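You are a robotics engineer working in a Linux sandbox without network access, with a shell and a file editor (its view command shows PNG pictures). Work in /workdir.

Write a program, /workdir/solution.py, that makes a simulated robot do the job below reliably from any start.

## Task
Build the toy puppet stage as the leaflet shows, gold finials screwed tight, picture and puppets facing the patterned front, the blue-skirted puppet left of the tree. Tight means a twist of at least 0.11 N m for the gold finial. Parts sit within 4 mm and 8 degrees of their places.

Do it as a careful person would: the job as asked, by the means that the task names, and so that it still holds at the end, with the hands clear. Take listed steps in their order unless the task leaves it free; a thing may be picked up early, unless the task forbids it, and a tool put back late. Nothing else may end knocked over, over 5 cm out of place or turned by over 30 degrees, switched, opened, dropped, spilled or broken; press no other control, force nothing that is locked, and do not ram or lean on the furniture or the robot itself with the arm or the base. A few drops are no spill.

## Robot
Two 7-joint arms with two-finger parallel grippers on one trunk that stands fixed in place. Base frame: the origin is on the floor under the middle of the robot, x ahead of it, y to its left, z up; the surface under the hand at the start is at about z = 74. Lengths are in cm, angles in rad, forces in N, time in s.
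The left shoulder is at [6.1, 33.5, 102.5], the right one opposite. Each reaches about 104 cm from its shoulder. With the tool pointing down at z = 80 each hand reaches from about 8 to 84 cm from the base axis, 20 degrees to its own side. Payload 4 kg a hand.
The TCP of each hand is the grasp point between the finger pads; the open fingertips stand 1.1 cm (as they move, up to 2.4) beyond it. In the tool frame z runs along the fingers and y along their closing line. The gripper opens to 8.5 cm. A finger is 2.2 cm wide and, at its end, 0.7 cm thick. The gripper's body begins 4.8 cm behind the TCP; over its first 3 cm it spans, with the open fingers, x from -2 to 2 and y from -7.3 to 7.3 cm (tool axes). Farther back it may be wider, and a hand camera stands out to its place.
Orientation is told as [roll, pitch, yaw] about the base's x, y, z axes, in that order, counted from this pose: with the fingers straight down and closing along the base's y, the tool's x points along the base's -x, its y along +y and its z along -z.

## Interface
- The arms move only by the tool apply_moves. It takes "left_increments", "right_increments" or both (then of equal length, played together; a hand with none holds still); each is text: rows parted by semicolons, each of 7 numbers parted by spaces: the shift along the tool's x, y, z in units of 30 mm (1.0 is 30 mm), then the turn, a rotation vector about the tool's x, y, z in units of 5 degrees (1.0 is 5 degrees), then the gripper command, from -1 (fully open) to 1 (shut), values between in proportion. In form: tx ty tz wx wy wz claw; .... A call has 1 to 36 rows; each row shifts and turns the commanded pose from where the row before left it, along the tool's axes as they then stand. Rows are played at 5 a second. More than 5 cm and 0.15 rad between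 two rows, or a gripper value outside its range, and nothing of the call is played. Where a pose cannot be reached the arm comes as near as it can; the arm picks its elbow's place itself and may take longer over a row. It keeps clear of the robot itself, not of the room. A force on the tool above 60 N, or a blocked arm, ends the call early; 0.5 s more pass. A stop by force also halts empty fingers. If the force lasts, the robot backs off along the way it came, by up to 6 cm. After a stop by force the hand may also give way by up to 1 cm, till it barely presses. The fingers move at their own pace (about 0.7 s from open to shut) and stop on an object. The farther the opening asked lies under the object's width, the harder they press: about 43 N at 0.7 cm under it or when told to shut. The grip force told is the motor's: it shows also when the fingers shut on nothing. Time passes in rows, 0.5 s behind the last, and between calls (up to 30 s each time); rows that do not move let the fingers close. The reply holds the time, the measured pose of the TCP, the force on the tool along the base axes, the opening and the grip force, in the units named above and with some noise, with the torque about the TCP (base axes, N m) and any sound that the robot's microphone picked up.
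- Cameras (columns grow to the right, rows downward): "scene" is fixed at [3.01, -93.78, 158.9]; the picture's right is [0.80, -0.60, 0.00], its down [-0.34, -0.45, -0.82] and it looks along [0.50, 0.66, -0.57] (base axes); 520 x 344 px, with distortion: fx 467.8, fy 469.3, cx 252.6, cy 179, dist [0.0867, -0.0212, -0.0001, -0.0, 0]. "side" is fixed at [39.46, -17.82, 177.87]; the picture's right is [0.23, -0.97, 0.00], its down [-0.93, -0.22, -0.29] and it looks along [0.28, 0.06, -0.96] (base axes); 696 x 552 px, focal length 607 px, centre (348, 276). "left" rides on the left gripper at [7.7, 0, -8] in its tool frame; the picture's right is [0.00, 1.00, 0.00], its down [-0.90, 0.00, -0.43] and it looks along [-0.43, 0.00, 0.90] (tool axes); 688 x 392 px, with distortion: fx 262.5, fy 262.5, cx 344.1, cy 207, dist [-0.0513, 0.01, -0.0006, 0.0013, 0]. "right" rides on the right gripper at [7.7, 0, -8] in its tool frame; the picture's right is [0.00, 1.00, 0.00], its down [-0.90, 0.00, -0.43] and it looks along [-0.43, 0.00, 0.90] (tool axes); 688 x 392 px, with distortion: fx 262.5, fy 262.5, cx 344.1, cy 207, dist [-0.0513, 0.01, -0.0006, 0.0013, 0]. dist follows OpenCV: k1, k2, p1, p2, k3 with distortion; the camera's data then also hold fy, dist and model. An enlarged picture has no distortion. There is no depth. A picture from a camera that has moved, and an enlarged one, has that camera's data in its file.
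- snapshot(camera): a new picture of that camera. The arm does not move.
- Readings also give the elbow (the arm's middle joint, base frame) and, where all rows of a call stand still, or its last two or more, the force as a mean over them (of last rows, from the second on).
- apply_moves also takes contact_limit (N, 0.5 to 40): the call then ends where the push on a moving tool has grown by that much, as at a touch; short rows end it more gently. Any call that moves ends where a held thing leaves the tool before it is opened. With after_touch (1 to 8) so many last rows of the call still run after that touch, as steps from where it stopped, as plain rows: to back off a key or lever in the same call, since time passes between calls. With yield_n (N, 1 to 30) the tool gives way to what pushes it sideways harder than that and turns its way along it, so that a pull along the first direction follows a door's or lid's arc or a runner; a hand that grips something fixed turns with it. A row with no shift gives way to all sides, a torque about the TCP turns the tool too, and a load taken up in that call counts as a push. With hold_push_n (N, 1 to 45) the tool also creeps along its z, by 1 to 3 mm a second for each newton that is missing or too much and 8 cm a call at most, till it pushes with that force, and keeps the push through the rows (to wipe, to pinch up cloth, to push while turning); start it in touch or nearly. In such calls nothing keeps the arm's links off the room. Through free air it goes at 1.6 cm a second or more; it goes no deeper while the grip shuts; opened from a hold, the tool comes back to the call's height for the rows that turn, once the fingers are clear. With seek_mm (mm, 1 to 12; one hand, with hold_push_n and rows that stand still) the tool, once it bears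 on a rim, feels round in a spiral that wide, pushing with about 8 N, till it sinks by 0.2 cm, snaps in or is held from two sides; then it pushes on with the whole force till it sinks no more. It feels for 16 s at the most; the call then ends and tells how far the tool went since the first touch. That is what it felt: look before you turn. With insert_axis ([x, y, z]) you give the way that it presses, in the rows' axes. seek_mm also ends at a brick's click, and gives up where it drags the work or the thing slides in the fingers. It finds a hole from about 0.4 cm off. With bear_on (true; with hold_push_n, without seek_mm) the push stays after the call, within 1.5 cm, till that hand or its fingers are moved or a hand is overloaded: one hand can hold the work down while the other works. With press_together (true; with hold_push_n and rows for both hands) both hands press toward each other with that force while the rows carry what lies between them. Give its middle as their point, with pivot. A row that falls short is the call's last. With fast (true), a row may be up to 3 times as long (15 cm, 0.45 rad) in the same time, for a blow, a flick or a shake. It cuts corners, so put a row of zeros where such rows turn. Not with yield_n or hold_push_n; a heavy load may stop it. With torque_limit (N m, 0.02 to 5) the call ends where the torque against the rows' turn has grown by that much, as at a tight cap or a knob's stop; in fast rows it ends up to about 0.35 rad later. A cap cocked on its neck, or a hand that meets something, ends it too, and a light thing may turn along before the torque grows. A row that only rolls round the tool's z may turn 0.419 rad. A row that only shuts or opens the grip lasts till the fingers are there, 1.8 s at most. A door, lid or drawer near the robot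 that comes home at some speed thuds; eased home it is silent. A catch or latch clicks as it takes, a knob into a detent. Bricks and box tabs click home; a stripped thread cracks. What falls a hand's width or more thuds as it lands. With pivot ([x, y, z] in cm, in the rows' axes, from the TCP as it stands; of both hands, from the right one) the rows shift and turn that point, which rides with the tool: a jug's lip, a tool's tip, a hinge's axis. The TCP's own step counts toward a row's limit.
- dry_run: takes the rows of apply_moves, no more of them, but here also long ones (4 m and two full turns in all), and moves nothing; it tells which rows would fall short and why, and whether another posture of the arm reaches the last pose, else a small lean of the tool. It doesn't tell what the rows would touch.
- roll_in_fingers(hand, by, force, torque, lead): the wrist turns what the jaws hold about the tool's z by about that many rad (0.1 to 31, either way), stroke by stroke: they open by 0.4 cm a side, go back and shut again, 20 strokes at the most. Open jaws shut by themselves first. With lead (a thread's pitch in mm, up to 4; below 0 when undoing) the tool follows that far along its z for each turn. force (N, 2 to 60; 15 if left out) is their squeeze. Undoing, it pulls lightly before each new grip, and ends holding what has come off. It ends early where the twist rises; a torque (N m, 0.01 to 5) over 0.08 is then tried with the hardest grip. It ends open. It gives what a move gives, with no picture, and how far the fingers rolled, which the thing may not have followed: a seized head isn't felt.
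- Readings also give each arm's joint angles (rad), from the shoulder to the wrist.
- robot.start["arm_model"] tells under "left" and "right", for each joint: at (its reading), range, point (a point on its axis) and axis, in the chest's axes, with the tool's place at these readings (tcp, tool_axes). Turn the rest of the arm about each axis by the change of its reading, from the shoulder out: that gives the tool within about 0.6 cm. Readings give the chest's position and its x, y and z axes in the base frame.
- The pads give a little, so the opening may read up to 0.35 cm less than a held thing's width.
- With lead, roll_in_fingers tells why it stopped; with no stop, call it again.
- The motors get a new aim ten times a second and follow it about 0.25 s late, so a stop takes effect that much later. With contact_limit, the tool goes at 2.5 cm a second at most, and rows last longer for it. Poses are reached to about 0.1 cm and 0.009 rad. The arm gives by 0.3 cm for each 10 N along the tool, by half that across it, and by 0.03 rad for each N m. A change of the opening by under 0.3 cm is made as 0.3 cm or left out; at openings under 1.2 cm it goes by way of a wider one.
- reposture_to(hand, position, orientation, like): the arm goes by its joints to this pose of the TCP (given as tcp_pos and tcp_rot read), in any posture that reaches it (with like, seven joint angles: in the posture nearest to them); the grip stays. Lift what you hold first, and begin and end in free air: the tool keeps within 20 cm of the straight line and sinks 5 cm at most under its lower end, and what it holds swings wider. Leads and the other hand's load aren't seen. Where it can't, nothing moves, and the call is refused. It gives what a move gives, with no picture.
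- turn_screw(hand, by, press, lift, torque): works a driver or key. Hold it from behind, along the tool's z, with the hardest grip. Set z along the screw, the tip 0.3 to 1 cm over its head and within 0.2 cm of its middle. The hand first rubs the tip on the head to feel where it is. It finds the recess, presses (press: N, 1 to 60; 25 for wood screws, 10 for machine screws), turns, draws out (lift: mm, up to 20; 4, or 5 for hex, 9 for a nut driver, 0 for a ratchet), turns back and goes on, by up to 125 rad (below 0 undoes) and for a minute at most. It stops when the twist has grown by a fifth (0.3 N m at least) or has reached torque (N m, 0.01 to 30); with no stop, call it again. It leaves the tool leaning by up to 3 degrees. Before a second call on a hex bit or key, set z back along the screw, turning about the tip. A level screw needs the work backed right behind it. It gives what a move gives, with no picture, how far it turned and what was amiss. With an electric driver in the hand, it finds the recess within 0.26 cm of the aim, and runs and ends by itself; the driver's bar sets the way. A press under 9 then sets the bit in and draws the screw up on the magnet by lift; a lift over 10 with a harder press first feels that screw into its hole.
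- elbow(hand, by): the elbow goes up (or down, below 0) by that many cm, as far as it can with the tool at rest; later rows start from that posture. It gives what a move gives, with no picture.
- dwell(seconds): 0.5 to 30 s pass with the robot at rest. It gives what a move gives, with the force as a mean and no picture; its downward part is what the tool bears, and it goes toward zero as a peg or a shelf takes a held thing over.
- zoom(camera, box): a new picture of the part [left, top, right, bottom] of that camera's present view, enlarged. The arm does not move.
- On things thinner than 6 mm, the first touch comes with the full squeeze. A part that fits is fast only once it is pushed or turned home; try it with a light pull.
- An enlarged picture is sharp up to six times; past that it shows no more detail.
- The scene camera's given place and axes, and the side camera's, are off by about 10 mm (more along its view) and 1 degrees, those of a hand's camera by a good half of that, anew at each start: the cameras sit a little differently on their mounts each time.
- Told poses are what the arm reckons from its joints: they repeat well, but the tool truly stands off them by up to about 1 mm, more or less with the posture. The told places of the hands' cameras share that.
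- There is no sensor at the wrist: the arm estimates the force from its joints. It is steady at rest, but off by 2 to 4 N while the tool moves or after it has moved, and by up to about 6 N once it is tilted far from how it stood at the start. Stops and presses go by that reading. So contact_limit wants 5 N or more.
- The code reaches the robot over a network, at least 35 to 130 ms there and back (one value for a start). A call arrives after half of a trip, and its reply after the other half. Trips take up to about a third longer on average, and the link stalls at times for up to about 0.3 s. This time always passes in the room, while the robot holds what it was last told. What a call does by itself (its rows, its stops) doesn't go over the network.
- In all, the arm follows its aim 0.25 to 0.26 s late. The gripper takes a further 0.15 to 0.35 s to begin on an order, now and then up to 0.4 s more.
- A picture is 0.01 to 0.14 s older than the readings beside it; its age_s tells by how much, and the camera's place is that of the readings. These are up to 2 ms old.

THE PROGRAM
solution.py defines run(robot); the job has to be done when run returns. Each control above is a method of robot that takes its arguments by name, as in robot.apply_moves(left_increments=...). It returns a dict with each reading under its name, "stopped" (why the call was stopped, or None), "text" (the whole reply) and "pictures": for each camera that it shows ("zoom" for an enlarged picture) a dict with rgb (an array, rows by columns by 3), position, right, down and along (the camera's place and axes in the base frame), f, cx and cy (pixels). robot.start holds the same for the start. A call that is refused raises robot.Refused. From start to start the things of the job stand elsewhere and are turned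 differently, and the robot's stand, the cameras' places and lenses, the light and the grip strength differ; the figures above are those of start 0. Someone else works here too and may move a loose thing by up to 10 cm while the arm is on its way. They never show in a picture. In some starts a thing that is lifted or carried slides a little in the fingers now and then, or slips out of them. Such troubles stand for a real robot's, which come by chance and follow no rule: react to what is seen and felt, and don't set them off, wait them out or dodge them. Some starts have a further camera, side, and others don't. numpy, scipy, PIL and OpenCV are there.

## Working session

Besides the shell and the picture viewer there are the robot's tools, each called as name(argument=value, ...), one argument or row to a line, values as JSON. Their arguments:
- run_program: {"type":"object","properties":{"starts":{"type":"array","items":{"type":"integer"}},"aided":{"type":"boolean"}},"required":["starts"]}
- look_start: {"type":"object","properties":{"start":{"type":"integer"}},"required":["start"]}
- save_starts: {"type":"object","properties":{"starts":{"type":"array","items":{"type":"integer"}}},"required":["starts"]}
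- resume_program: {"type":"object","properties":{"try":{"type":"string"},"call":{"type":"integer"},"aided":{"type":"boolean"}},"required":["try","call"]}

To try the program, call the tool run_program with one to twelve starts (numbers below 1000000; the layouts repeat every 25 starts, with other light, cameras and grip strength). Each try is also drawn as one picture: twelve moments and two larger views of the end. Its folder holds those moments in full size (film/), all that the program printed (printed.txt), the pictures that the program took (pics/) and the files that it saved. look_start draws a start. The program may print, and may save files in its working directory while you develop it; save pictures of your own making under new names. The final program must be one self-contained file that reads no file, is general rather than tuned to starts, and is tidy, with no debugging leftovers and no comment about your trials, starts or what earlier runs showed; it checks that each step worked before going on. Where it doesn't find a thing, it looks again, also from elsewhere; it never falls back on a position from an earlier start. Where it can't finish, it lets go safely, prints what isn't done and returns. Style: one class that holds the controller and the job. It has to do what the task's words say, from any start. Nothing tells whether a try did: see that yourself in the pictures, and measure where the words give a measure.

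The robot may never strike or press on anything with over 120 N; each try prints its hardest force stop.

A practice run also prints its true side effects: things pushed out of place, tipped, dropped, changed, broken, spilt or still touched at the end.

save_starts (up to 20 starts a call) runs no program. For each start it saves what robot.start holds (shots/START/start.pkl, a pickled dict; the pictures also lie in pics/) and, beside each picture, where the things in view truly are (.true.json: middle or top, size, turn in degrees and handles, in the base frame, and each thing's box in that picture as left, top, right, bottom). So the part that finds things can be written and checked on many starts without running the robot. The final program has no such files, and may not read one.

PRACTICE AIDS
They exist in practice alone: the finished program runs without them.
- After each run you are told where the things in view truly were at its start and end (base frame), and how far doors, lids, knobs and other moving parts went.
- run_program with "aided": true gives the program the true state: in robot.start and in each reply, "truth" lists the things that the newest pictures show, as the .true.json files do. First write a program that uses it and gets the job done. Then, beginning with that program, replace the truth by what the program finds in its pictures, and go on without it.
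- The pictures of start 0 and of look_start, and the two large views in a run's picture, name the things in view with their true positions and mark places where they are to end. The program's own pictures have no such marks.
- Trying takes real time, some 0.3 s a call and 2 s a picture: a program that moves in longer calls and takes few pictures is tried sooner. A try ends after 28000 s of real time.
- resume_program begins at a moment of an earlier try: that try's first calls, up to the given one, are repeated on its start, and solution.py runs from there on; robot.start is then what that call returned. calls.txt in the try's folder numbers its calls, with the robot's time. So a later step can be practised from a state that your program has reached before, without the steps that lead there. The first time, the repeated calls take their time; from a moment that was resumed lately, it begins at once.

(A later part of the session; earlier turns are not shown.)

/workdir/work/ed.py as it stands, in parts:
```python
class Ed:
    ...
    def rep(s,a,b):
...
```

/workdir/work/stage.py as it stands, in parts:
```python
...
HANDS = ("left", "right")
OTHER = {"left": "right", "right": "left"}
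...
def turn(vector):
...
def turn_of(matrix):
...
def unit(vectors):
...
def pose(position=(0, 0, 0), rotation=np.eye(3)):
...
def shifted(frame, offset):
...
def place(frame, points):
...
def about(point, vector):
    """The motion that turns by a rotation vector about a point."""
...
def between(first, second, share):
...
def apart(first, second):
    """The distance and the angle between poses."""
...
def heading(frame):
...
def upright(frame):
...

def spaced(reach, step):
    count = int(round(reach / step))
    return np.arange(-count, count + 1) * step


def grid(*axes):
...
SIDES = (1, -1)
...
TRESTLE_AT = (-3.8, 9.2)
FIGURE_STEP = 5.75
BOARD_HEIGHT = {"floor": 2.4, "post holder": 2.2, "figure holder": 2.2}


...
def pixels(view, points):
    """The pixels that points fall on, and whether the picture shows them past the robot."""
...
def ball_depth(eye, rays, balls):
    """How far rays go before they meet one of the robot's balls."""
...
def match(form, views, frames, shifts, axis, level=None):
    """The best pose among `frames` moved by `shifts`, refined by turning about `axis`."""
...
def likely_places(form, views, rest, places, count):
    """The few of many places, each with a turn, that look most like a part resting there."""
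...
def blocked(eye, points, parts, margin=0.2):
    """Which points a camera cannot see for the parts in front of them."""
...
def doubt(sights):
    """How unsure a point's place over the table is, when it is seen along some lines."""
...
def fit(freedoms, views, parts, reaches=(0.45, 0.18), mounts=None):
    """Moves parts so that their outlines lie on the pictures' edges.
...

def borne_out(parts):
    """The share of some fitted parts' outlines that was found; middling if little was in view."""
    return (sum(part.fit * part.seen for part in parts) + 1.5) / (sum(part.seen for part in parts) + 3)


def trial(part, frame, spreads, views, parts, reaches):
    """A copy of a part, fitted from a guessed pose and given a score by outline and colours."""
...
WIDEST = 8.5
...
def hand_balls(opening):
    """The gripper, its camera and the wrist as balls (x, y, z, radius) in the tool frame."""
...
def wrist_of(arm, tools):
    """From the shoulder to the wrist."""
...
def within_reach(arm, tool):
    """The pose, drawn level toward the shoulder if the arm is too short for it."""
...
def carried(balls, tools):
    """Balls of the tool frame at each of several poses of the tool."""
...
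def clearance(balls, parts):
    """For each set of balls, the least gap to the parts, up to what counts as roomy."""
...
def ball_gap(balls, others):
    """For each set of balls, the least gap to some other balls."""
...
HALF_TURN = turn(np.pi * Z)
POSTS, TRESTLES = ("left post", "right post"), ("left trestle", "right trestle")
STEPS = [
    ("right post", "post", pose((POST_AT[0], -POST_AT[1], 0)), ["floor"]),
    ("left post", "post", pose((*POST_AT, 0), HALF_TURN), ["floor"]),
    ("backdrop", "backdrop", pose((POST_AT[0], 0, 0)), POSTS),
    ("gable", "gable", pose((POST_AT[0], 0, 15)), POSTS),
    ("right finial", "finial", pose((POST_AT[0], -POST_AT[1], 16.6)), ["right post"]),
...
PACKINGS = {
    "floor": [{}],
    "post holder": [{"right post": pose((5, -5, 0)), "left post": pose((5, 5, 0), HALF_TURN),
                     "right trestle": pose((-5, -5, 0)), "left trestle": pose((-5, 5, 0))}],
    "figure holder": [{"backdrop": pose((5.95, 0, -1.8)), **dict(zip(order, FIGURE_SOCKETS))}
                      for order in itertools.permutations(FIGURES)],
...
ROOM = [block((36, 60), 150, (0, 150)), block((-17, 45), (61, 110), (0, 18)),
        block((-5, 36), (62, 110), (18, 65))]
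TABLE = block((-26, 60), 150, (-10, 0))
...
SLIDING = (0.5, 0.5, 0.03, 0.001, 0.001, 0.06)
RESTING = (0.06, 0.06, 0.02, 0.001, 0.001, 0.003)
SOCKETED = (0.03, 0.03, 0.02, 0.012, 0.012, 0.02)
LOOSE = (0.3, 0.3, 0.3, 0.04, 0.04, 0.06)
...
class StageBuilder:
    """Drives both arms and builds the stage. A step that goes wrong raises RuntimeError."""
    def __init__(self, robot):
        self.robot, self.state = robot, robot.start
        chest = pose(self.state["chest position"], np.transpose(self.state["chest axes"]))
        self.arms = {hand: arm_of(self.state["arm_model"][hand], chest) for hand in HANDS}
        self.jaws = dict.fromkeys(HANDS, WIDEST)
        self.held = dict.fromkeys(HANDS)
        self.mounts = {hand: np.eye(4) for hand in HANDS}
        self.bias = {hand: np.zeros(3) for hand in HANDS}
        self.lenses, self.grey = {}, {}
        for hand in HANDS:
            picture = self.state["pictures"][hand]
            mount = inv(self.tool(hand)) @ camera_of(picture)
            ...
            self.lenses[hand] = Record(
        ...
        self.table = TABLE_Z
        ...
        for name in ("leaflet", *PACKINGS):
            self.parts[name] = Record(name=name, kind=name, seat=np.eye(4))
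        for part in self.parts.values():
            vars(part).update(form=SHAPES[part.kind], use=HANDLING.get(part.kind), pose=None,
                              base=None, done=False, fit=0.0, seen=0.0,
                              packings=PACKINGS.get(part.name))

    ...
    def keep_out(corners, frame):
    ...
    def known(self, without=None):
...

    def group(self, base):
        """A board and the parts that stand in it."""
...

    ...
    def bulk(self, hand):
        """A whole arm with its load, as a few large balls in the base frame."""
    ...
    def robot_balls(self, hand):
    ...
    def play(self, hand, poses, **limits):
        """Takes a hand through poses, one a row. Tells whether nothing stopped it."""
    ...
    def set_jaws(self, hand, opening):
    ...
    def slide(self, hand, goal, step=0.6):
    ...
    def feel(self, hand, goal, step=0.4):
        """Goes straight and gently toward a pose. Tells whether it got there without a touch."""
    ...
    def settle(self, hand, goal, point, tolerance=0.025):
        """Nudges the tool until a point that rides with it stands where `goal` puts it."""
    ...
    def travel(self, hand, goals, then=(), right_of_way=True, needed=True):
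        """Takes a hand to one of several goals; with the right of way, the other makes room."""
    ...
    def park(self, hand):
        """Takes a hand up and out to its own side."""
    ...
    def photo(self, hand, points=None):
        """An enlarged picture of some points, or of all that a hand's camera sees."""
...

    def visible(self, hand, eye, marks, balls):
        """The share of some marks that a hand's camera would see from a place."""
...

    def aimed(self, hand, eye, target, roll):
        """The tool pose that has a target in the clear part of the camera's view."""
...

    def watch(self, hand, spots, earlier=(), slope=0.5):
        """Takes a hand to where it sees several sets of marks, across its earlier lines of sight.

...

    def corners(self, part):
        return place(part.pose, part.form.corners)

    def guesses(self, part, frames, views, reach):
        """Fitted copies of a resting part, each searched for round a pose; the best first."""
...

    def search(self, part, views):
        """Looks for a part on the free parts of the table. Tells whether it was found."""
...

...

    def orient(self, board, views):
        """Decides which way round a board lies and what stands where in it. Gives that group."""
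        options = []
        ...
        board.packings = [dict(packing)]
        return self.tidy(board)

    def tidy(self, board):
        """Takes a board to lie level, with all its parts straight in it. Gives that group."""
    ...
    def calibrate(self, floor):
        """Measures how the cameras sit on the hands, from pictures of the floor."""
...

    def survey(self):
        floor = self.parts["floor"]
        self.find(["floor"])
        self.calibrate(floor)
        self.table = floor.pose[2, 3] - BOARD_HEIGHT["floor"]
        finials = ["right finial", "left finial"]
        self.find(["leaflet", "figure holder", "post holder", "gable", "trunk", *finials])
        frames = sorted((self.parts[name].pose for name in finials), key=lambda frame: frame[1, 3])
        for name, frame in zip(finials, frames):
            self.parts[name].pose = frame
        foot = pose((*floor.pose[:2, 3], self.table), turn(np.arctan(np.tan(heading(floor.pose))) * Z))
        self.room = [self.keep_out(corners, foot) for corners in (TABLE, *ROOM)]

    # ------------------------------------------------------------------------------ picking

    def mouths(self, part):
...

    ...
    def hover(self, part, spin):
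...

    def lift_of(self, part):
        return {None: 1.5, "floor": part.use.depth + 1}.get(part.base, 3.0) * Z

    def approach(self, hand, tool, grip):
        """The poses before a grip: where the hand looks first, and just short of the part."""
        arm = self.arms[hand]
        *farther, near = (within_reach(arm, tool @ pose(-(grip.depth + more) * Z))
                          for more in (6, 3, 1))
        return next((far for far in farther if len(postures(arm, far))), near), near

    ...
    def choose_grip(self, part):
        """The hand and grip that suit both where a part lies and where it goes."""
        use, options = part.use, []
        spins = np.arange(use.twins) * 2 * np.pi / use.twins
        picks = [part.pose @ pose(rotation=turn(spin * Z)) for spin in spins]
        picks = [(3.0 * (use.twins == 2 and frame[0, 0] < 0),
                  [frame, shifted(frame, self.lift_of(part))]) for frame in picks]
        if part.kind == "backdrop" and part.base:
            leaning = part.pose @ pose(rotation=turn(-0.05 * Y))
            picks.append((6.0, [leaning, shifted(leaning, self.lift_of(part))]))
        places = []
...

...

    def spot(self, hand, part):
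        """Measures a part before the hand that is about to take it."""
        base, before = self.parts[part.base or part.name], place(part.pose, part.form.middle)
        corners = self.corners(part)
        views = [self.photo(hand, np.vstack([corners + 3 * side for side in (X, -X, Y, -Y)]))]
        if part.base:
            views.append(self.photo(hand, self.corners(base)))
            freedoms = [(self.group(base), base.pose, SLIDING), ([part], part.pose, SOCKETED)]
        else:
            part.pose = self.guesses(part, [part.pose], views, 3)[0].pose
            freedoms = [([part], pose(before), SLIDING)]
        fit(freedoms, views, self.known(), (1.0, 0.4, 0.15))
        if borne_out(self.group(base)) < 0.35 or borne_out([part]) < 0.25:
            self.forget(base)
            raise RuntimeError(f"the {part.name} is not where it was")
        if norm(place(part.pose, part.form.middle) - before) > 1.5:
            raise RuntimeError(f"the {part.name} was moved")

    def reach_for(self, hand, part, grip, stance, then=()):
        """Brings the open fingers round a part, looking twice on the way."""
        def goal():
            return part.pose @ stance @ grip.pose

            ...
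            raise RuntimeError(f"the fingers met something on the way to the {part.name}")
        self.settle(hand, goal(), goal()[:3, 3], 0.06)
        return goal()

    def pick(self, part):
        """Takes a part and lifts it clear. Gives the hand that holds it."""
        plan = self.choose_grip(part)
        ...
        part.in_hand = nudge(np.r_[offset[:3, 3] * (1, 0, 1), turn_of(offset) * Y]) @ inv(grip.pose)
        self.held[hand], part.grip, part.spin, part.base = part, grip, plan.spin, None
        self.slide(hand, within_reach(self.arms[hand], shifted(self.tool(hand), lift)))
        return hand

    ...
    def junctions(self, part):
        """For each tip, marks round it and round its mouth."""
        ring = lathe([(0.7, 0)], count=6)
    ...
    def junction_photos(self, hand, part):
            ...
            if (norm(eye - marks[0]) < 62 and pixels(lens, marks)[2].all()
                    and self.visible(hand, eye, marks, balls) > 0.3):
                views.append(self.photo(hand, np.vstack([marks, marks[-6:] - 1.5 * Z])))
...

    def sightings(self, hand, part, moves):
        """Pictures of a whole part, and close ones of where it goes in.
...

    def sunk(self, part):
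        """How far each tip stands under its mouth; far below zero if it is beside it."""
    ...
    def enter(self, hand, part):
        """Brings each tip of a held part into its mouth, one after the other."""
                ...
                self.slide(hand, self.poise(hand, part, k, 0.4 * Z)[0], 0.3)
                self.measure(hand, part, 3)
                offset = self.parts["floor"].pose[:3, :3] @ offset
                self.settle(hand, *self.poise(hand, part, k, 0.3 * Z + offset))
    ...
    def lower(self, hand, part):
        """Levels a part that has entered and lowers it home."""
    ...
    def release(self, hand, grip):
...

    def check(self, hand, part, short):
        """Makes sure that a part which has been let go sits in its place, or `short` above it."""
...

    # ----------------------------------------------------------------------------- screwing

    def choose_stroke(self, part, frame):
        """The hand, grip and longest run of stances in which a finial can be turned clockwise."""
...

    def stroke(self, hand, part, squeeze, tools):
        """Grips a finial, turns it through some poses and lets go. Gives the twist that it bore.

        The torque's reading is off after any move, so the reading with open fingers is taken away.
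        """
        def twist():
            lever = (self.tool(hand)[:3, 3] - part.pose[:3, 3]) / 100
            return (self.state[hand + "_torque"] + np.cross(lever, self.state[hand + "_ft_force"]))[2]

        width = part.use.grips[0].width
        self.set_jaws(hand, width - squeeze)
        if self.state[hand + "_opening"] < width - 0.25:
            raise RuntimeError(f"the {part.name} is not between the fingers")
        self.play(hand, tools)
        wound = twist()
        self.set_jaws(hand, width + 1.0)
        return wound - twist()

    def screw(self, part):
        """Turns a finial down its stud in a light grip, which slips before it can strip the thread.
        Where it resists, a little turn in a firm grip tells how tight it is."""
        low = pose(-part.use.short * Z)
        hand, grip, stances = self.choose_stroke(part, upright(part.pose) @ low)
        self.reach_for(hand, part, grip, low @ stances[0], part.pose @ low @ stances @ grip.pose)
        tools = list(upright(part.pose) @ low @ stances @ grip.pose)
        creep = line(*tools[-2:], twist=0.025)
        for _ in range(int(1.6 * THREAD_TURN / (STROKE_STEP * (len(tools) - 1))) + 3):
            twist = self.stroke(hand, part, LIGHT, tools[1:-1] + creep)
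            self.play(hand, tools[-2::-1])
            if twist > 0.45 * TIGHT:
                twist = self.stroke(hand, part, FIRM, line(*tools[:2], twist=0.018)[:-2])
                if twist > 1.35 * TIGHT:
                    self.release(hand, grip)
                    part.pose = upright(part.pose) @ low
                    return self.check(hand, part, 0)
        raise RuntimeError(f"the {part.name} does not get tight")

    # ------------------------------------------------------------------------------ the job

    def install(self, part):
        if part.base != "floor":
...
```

```bash
cd /workdir/work; cp -r src src_029; python - <<'E'
from ed import Ed
with Ed('src/a_geometry.py') as e:
    e.rep('''def spaced(reach, step):''','''def facing_as(frame, model):
    """A pose, turned about its own z until it faces as another does."""
    return frame @ pose(rotation=turn(-heading(inv(model) @ frame) * Z))


def spaced(reach, step):''')
with Ed('src/c_seeing.py') as e:
    e.rep('''def borne_out(parts):''','''def fluting(view, finial):
    """The ripple of light and shade round a finial's cone. Its phase turns with the flutes."""
    angles, radii = grid(np.arange(120) * np.pi / 60, np.linspace(0.4, 1.1, 12)).T
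    cone = np.c_[radii * np.cos(angles), radii * np.sin(angles), 3.03 - 1.275 * radii]
    row, column, _ = pixels(view, finial.pose[:3, 3] + cone)
    shade = np.log(view.image[row, column].sum(1) + 0.1).reshape(120, -1)
    return np.fft.fft(shade, axis=0)[FLUTES - 2:FLUTES + 3]


def borne_out(parts):''')
with Ed('src/b_kit.py') as e:
    e.rep('''FIGURE_STEP = 5.75
''','''FIGURE_STEP = 5.75
FLUTES, THREAD, PITCH = 10, 6 * 2 * np.pi, 0.08
''')
with Ed('src/e_plan.py') as e:
    e.between("SOCKETED = ",None,'''STANDING = (0.04, 0.04, 0.02, 0.003, 0.003, 0.01)
SWAYING = (0.03, 0.03, 0.02, 0.012, 0.012, 0.01)
CENTRING = (0.3, 0.3, 0.01, 0.001, 0.001, 0.001)
LOOSE = (0.3, 0.3, 0.3, 0.04, 0.04, 0.06)
PINCHED = (0.4, 0.15, 0.4, 0.005, 0.08, 0.005)

APPROACH_GAP, RELEASE_GAP = 1.2, 0.7  # beside each finger
TOUCH = 6  # N
CROSSED = 2.2  # the doubt that is left by two good lines of sight
LEAD = 1.0  # of a long part's first tip over its second
STROKE_STEP, SHORT_STROKE = 0.14, 3  # rad, steps
LIGHT, FIRM = 0.4, 0.75  # squeezes; the light one slips round a finial at about 0.2 N m
ATTEMPTS = 5
LOOKOUTS = [(0, 0, 0), (6, 10, 0), (6, -12, 0), (-4, 0, -8)]
TRIAL_OFFSETS = np.array([0 * X, 0 * X, X, -X, Y, -Y, *(1.4 * grid(SIDES, SIDES, [0]))]) * 0.07
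''')
with Ed('src/f_job.py') as e:
    e.rep('''Record(name=name, kind=name, seat=np.eye(4))''','''Record(name=name, kind=name, seat=np.eye(4), supports=())''')
    e.rep('''base=None, done=False, fit=0.0, seen=0.0,
''','''base=None, done=False, fit=0.0, seen=0.0, haunts=[],
''')
    e.rep('''    def group(self, base):''','''    def holding(self, part):
        return next((hand for hand in HANDS if self.held[hand] is part), None)

    def group(self, base):''')
    e.between('''    def visible(self''','''    def aimed(self''','''    def visible(self, eye, marks, balls):
        """How much a camera would see of a tip or of its mouth, whichever is less."""
        clear = ball_depth(eye, unit(marks - eye), balls) > norm(marks - eye, axis=1)
        clear &= ~blocked(eye, marks, self.known(), 1.3)
        return min(clear[:-6].mean(), clear[-6:].mean())

''')
    e.between('''    def watch(self''','''    def corners(self''','''    def watch(self, hand, marks, earlier, needed):
        """Takes a hand to where it sees some marks, across the earlier lines of sight."""
        arm, target = self.arms[hand], marks.mean(0)
        self.jaws[hand] = WIDEST
        balls, goals = self.robot_balls(OTHER[hand]), []
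        beside = wrist_of(arm, self.tool(OTHER[hand]))[1]
        for azimuth, rise, span in grid(np.arange(24) * np.pi / 12, (0.25, 0.5, 0.75), (30, 40, 52)):
            sight = turn(azimuth * Z) @ (np.cos(rise), 0, np.sin(rise))
            eye = target + span * sight
            if norm(eye - arm.shoulder) > arm.reach + 15 or any(sight @ old > 0.93 for old in earlier):
                continue
            tools = np.array([self.aimed(hand, eye, target, roll) for roll in spaced(2.8, 0.7)])
            wrists = wrist_of(arm, tools)
            spans, aside = norm(wrists, axis=1), (wrists[:, 1] - beside) * np.sign(arm.shoulder[1])
            tools = tools[(spans > 34) & (spans < arm.reach - 2) & (aside > 10) & (wrists[:, 0] > 8)]
            seen = len(tools) and self.visible(eye, marks, balls)
            if seen > 0.3:
                cost = (10 * doubt([*earlier, sight]) * bool(earlier) + 25 * (1 - seen) + span / 6
                        + 4 * abs(rise - 0.5))
                goals += [(cost, tool) for tool in tools]
        if goals:
            balls = carried(hand_balls(WIDEST)[::3], [tool for _, tool in goals])
            gaps = np.minimum(clearance(balls, self.known() + self.room),
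                              ball_gap(balls, self.bulk(OTHER[hand])) - 4)
            goals = [goal for goal, gap in zip(goals, gaps) if gap > 3]
        return bool(goals) and self.travel(hand, goals, right_of_way=False, needed=needed)

    def overlook(self, shift=(0, 0, 0)):
        """Wide pictures from above the table's front edge, one with each free hand."""
        hands = [hand for hand in HANDS if not self.held[hand]]
        for hand in hands:
            self.jaws[hand] = WIDEST
            eye = np.add((38, 15 if hand == "left" else -35, self.table + 46), shift)
            self.travel(hand, [(8 * abs(roll), self.aimed(hand, eye, eye + (28, 0, -46), roll))
                               for roll in spaced(0.6, 0.15)])
        return [self.photo(hand) for hand in hands]

''')
    e.between('''    def search(self''','''    def orient(self''','''    def confirm(self, base, views):
        """Measures a thing, with all that stands in it, in closer pictures than some wide ones.
        Forgets it if it is not there."""
        group = self.group(base)
        corners = np.vstack([self.corners(item) for item in group])
        fit([(group, pose(place(base.pose, base.form.middle)), SLIDING)],
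            [self.photo(view.hand, corners) for view in views], self.known(), (1.0, 0.45, 0.2))
        if borne_out(group) < 0.4:
            self.forget(base)

    def search(self, part, views):
        """Looks for a part on the free parts of the table, and where it has stood before."""
        form = part.form
        places = grid(np.arange(40, 96), np.arange(-66, 44), [self.table])
        free = clearance(np.insert(places + Z, 3, 0, axis=1)[:, None], self.known()) > 0.8
        frames = likely_places(form, views, pose(-form.low[:, 2].min() * Z), places[free], 3)
        for guess in self.guesses(part, frames + part.haunts, views, 1.5 + 0.12 * form.radius):
            if part.pose is None and guess.score > 1.1:
                part.pose = guess.pose
                if part.packings:
                    self.orient(part, views)
                self.confirm(part, views)

    def forget(self, part):
        for item in self.group(part):
            item.pose = item.base = None

    def missing(self):
        """The things whose places are not known, but for those that stand in a board."""
        packed = [name for board in PACKINGS for name in self.parts[board].packings[0]]
        return [part for part in self.parts.values() if part.pose is None and part.name not in packed]

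    def find(self, parts):
        """Searches for things, from further lookouts if need be."""
        for shift in LOOKOUTS:
            parts = [part for part in parts if part.pose is None]
            views = self.overlook(shift) if parts else []
            for part in parts:
                self.search(part, views)

    @staticmethod
    def need(*parts):
        if any(part.pose is None for part in parts):
            raise RuntimeError("not found: " + ", ".join(p.name for p in parts if p.pose is None))

''')
    e.rep('''"""Decides which way round a board lies and what stands where in it. Gives that group."""''','''"""Decides which way round a board lies and what stands where in it."""''')
    e.rep('''        return self.tidy(board)

    def tidy''','''        self.tidy(board)

    def tidy''')
    e.between('''    def survey(self''','''    # ------------------------------------------------------------------------------ picking''','''    def survey(self):
        floor, finials = self.parts["floor"], [self.parts[name] for name in FINIALS]
        self.find([floor])
        self.need(floor)
        self.calibrate(floor)
        self.table = floor.pose[2, 3] - BOARD_HEIGHT["floor"]
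        self.find(sorted(self.missing(), key=lambda part: -part.form.radius))
        self.need(*(part for part in self.parts.values() if part.name != "leaflet"))
        for part, frame in zip(finials, sorted((item.pose for item in finials),
                                               key=lambda frame: -frame[1, 3])):
            part.pose = frame
        foot = pose((*floor.pose[:2, 3], self.table), turn(np.arctan(np.tan(heading(floor.pose))) * Z))
        self.room = [self.keep_out(corners, foot) for corners in (TABLE, *ROOM)]

''')
    e.between('''    def lift_of(self''','''    def approach(self''','''    def lift_of(self, part):
        """How far a part has to rise to come clear of the others."""
        rises = np.arange(1.5, 20, 0.5)
        skin = np.insert(place(part.pose, part.form.skin), 3, 0, axis=1)
        gaps = clearance(skin + rises[:, None, None] * (0, 0, 1, 0), self.known(part))
        return rises[np.argmax(gaps > 0.9)] * Z

''')
    e.rep('''        use, options = part.use, []
''','''        use, lift, options = part.use, self.lift_of(part), []
''')
    e.rep('''        picks = [(3.0 * (use.twins == 2 and frame[0, 0] < 0),
                  [frame, shifted(frame, self.lift_of(part))]) for frame in picks]''','''        picks = [(3.0 * (use.twins == 2 and frame[0, 0] < 0), [frame, shifted(frame, lift)])
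                 for frame in picks]''')
    e.rep("shifted(leaning, self.lift_of(part))","shifted(leaning, lift)")
    e.between('''    def spot(self''','''    def reach_for(self''','''    def spot(self, hand, part):
        """Measures a part before the hand that is about to take it."""
        base, before = self.parts[part.base or part.name], part.pose
        middle, corners = place(before, part.form.middle), self.corners(part)
        views = [self.photo(hand, np.vstack([corners + 3 * side for side in (X, -X, Y, -Y)]))]
        if part.base:
            views.append(self.photo(hand, self.corners(base)))
            freedoms = [(self.group(base), base.pose, SLIDING), ([part], before, STANDING)]
        else:
            part.pose = self.guesses(part, [before], views, 3)[0].pose
            freedoms = [([part], pose(middle), SLIDING)]
        fit(freedoms, views, self.known(), (1.0, 0.4, 0.15))
        if part.use.twins > 2:
            part.pose = facing_as(part.pose, before)
        if borne_out(self.group(base)) < 0.35 or borne_out([part]) < 0.25:
            self.forget(base)
            raise RuntimeError(f"the {part.name} is not where it was")
        if norm(place(part.pose, part.form.middle) - middle) > 1.5:
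            raise RuntimeError(f"the {part.name} was moved")

''')
    e.rep('''        self.settle(hand, goal(), goal()[:3, 3], 0.06)
        return goal()
''','''        self.settle(hand, goal(), goal()[:3, 3], 0.06)
        if np.dot(apart(self.tool(hand), goal()), (1, 5)) > 0.7:
            raise RuntimeError(f"the {hand} hand falls short of the {part.name}")
        return goal()
''')
    e.rep('''        self.held[hand], part.grip, part.spin, part.base = part, grip, plan.spin, None
''','''        part.haunts = [part.pose, self.parts["floor"].pose @ part.seat]
        self.held[hand], part.grip, part.spin, part.base = part, grip, plan.spin, None
''')
    e.rep('''"""For each tip, marks round it and round its mouth."""''','''"""For each tip, two rings of six marks round it and one round its mouth."""''')
    e.rep("self.visible(hand, eye, marks, balls) > 0.3","self.visible(eye, marks, balls) > 0.3")
    e.between('''    def sightings(self''','''    def sunk(self''','''    def sightings(self, hand, part, tip):
        """Pictures of a whole part, and close ones of where it goes in.

        If a tip is given, the other hand moves until that tip was seen from two sides.
        """
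        observer, corners = OTHER[hand], self.corners(part)
        corners = np.vstack([corners + 1.5 * Z, corners - 3 * Z])
        wholes, details = [self.photo(hand, corners)], self.junction_photos(hand, part)
        for moves_left in (0,) if tip is None else (3, 2, 1, 0):
            more = self.junction_photos(observer, part)
            if more or tip is None:
                wholes.append(self.photo(observer, corners))
            details += more
            sights = [view.sight for view in details if view.junction == tip]
            if (not moves_left or len(wholes) > 1 and doubt(sights) < CROSSED
                    or not self.watch(observer, self.junctions(part)[tip], sights, len(wholes) == 1)):
                break
        return wholes, details

    def stage_freedoms(self, part, afresh):
        """How the stage may have shifted, and within it the parts that take another."""
        floor = self.parts["floor"]
        group = [item for item in (self.tidy(floor) if afresh else self.group(floor))
                 if item is not part]
        freedoms = [(group, floor.pose, np.multiply(RESTING, 3 if afresh else 1))]
        for support in group:
            if support.name in part.supports and support is not floor:
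                riders = [item for item in group
                          if len(part.supports) == 1 and support.name in item.supports]
                freedoms.append(([support, *riders], support.pose, SWAYING))
        return freedoms

    def follow_slide(self, hand, part, views):
        """Finds a held part anew if it has slid or swung between the pads."""
        tool, parts = self.tool(hand), self.known()
        pad, closing = tool @ pose(Z), tool[:3, 1]
        best = trial(part, part.pose, (pad, PINCHED), views, parts, (0.6, 0.3))
        for swing, shift in ((0.3, 2.4), (1.0, 3.6)):
            frames = [about(pad[:3, 3], angle * closing) @ part.pose for angle in spaced(swing, 0.1)]
            shifts = grid(spaced(shift, 0.3), [0], spaced(shift, 0.3)) @ tool[:3, :3].T
            slid = trial(part, match(part.form, views, frames, shifts, closing)[1], (pad, PINCHED),
                         views, parts, (0.6, 0.3))
            if slid.score > best.score + 0.15:
                best, part.pose = slid, slid.pose
            if best.fit > 0.45:
                return

    def measure(self, hand, part, tip=None):
        """Measures a held part against what it goes into; afresh and closely at a given tip."""
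        wholes, details = self.sightings(hand, part, tip)
        tool, afresh = self.tool(hand), tip is not None
        if afresh:
            askew = turn_of(inv(tool) @ part.pose @ part.grip.pose)
            part.pose = about(place(part.pose, part.form.middle),
                              -tool[:3, :3] @ (askew * (1, 0, 1))) @ part.pose
        self.follow_slide(hand, part, wholes)
        freedoms = self.stage_freedoms(part, afresh)
        fit([([part], tool @ pose(Z), np.multiply(PINCHED, 1 if afresh else 0.3)), *freedoms],
            wholes + details, self.known(), (0.6, 0.3, 0.12) if afresh else (0.3, 0.12))
        part.in_hand = inv(tool) @ part.pose
        if part.fit < 0.25:
            raise RuntimeError(f"the {part.name} could not be made out in the fingers")
        if borne_out(freedoms[0][0]) < 0.3:
            raise RuntimeError("the stage is not where it was")

''')
    e.rep('''                self.measure(hand, part, 3)
                offset''','''                self.measure(hand, part, k)
                offset''')
    e.between('''    def check(self''','''    # ----------------------------------------------------------------------------- screwing''','''    def check(self, hand, part, short=0.0):
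        """Makes sure that a part which has been let go sits in its place, or `short` above it."""
        floor = self.parts["floor"]
        for tip in (None, 0):
            wholes, details = self.sightings(hand, part, tip)
            freedoms = self.stage_freedoms(part, tip is not None)
            fit([([part], part.pose, LOOSE), *freedoms], wholes + details, self.known())
            seat = floor.pose @ part.seat
            if part.use.twins > 2:
                part.pose = facing_as(part.pose, seat)
            if (part.fit > 0.25 and apart(part.pose, seat)[1] < 0.12
                    and self.sunk(part).min() > part.use.depth - short - 0.25):
                part.base, floor.packings[0][part.name] = "floor", shifted(part.seat, short * Z)
                return
        raise RuntimeError(f"the {part.name} does not sit in its place")

''')
    e.between('''    def stroke(self''',None,'''    def stroke(self, hand, part, squeeze, tools):
        """Grips a finial, turns it through some poses, lets go and turns back."""
        width = part.use.grips[0].width
        self.settle(hand, tools[0], part.pose[:3, 3], 0.07)
        self.set_jaws(hand, width - squeeze)
        if self.state[hand + "_opening"] < width - 0.25:
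            raise RuntimeError(f"the {part.name} is not between the fingers")
        self.play(hand, tools[1:])
        self.set_jaws(hand, width + 1.0)
        self.play(hand, tools[apart(np.array(tools), self.tool(hand))[1].argmin()::-1])

    def flutes(self, hand, part):
        """Measures a finial between the open fingers. Gives the ripple of its flutes."""
        view = self.photo(hand, self.corners(part))
        fit([([part], part.pose, CENTRING)], [view], self.known())
        if part.fit < 0.3:
            raise RuntimeError(f"the {part.name} is not between the fingers")
        return fluting(view, part)

    def screw(self, part):
        """Turns a finial down its thread in a light grip, in short strokes toward the end, until its
        flutes no longer follow the fingers. A little turn in a firm grip then adds to that twist."""
        floor, period = self.parts["floor"], 2 * np.pi / FLUTES
        hand, grip, stances = self.choose_stroke(part, upright(floor.pose @ part.seat))
        part.pose = facing_as(part.pose, floor.pose @ part.seat)
        self.reach_for(hand, part, grip, stances[0], part.pose @ stances @ grip.pose)
        part.pose = upright(part.pose)
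        ripple = self.flutes(hand, part)
        for _ in range(int(1.3 * THREAD / (SHORT_STROKE * STROKE_STEP))):
            steps = int(np.clip((THREAD - part.turned) / STROKE_STEP, SHORT_STROKE, len(stances) - 1))
            angle = steps * STROKE_STEP
            self.stroke(hand, part, LIGHT, list(part.pose @ stances[:steps + 1] @ grip.pose))
            part.turned += angle
            part.pose = shifted(part.pose, -angle * PITCH / (2 * np.pi) * Z * (part.turned < THREAD))
            floor.packings[0][part.name] = shifted(
                part.seat, max(1 - part.turned / THREAD, 0) * part.use.short * Z)
            before, ripple = ripple, self.flutes(hand, part)
            lag = (angle - np.angle(np.vdot(before, ripple)) / FLUTES + 0.1) % period - 0.1
            part.turned -= lag
            if lag > 0.2 and part.turned > THREAD:
                self.stroke(hand, part, FIRM, list(part.pose @ stances[:2] @ grip.pose))
                self.release(hand, grip)
                return self.check(hand, part)
            if lag > 0.2:
                part.turned = THREAD + 0.1
        raise RuntimeError(f"the {part.name} does not get tight")

    # ------------------------------------------------------------------------------ the job

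    def install(self, part):
        self.need(self.parts["floor"], part)
        if part.base != "floor":
            hand = self.holding(part) or self.pick(part)
            self.travel(hand, [(0, self.hover(part, part.spin) @ inv(part.in_hand))])
            self.measure(hand, part, 0)
            self.enter(hand, part)
            self.lower(hand, part)
            self.release(hand, part.grip)
            self.check(hand, part, part.use.short)
            part.turned = 0.0
        if part.kind == "finial":
            self.screw(part)
        part.done = True

    def inspect(self):
        """Looks at the finished stage once more, and closely at any part that seems amiss."""
        floor = self.parts["floor"]
        self.need(floor)
        views = self.overlook()
        self.tidy(floor)
        self.confirm(floor, views)
        self.need(floor)
        for part in self.group(floor):
            if part is not floor and borne_out([part]) < 0.35:
                part.done = False
                self.check("left", part)
                part.done = True

    def retreat(self, hand):
        """Draws a hand back from its work: an empty one along its fingers, a full one upward."""
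        arm, part, tool = self.arms[hand], self.held[hand], self.tool(hand)
        if part:
            self.slide(hand, within_reach(arm, shifted(tool, self.lift_of(part))))
            self.park(hand)
        elif self.jaws[hand] < WIDEST:
            self.set_jaws(hand, max(self.jaws[hand], self.state[hand + "_opening"] + RELEASE_GAP))
            self.feel(hand, within_reach(arm, tool @ pose(-8 * Z)))

    def recover(self):
        """Clears the hands, looks over the table and searches for whatever has moved."""
        for hand in HANDS:
            self.retreat(hand)
        views = self.overlook()
        for part in self.known():
            if not part.base and part.pose is not None and not self.holding(part):
                self.confirm(part, views)
        self.find(sorted(self.missing(), key=lambda part: -part.form.radius))

    def persist(self, step, *arguments):
        """Tries a step until it works. Tells whether it did."""
        for attempt in range(ATTEMPTS):
            try:
                if attempt:
                    self.recover()
                step(*arguments)
                return True
            except (RuntimeError, self.robot.Refused) as trouble:
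                print(trouble)
        return False

    def withdraw(self, hand):
        """Puts back what a hand still holds, and takes the hand away."""
        part = self.held[hand]
        self.retreat(hand)
        if part:
            goal = part.haunts[0] @ inv(part.in_hand)
            self.travel(hand, [(0, shifted(goal, 3.5 * Z))])
            self.feel(hand, shifted(goal, -0.5 * Z), 0.2)
            self.release(hand, part.grip)
        self.park(hand)

    def build(self):
        parts = [self.parts[name] for name, *_ in STEPS]
        if self.persist(self.survey) and all(self.persist(self.install, part) for part in parts):
            self.persist(self.inspect)
        for hand in sorted(HANDS, key=lambda hand: self.held[hand] is not None):
            self.persist(self.withdraw, hand)
        undone = [part.name for part in parts if not part.done]
        print("Not done: " + ", ".join(undone) if undone else "The stage is built.")


def run(robot):
    StageBuilder(robot).build()
''')
with Ed('src/e_plan.py') as e:
    e.rep('''POSTS, TRESTLES = ("left post", "right post"), ("left trestle", "right trestle")
''','''POSTS, TRESTLES = ("left post", "right post"), ("left trestle", "right trestle")
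FINIALS = ("left finial", "right finial")
''')
E
sh mk.sh; cat ed.py; grep -n "SOCKETED\|TIGHT\|THREAD_TURN" stage.py
```

```text
class Ed:
    def __init__(s,p): s.p='/workdir/work/'+p; s.s=open(s.p).read()
    def __enter__(s): return s
    def __exit__(s,t,*a):
        if t is None: open(s.p,'w').write(s.s)
    def rep(s,a,b):
        assert s.s.count(a)==1,(s.s.count(a),a); s.s=s.s.replace(a,b)
    def between(s,start,end,new):
        i=s.s.index(start); j=s.s.index(end,i+1) if end else len(s.s); s.s=s.s[:i]+new+s.s[j:]
```

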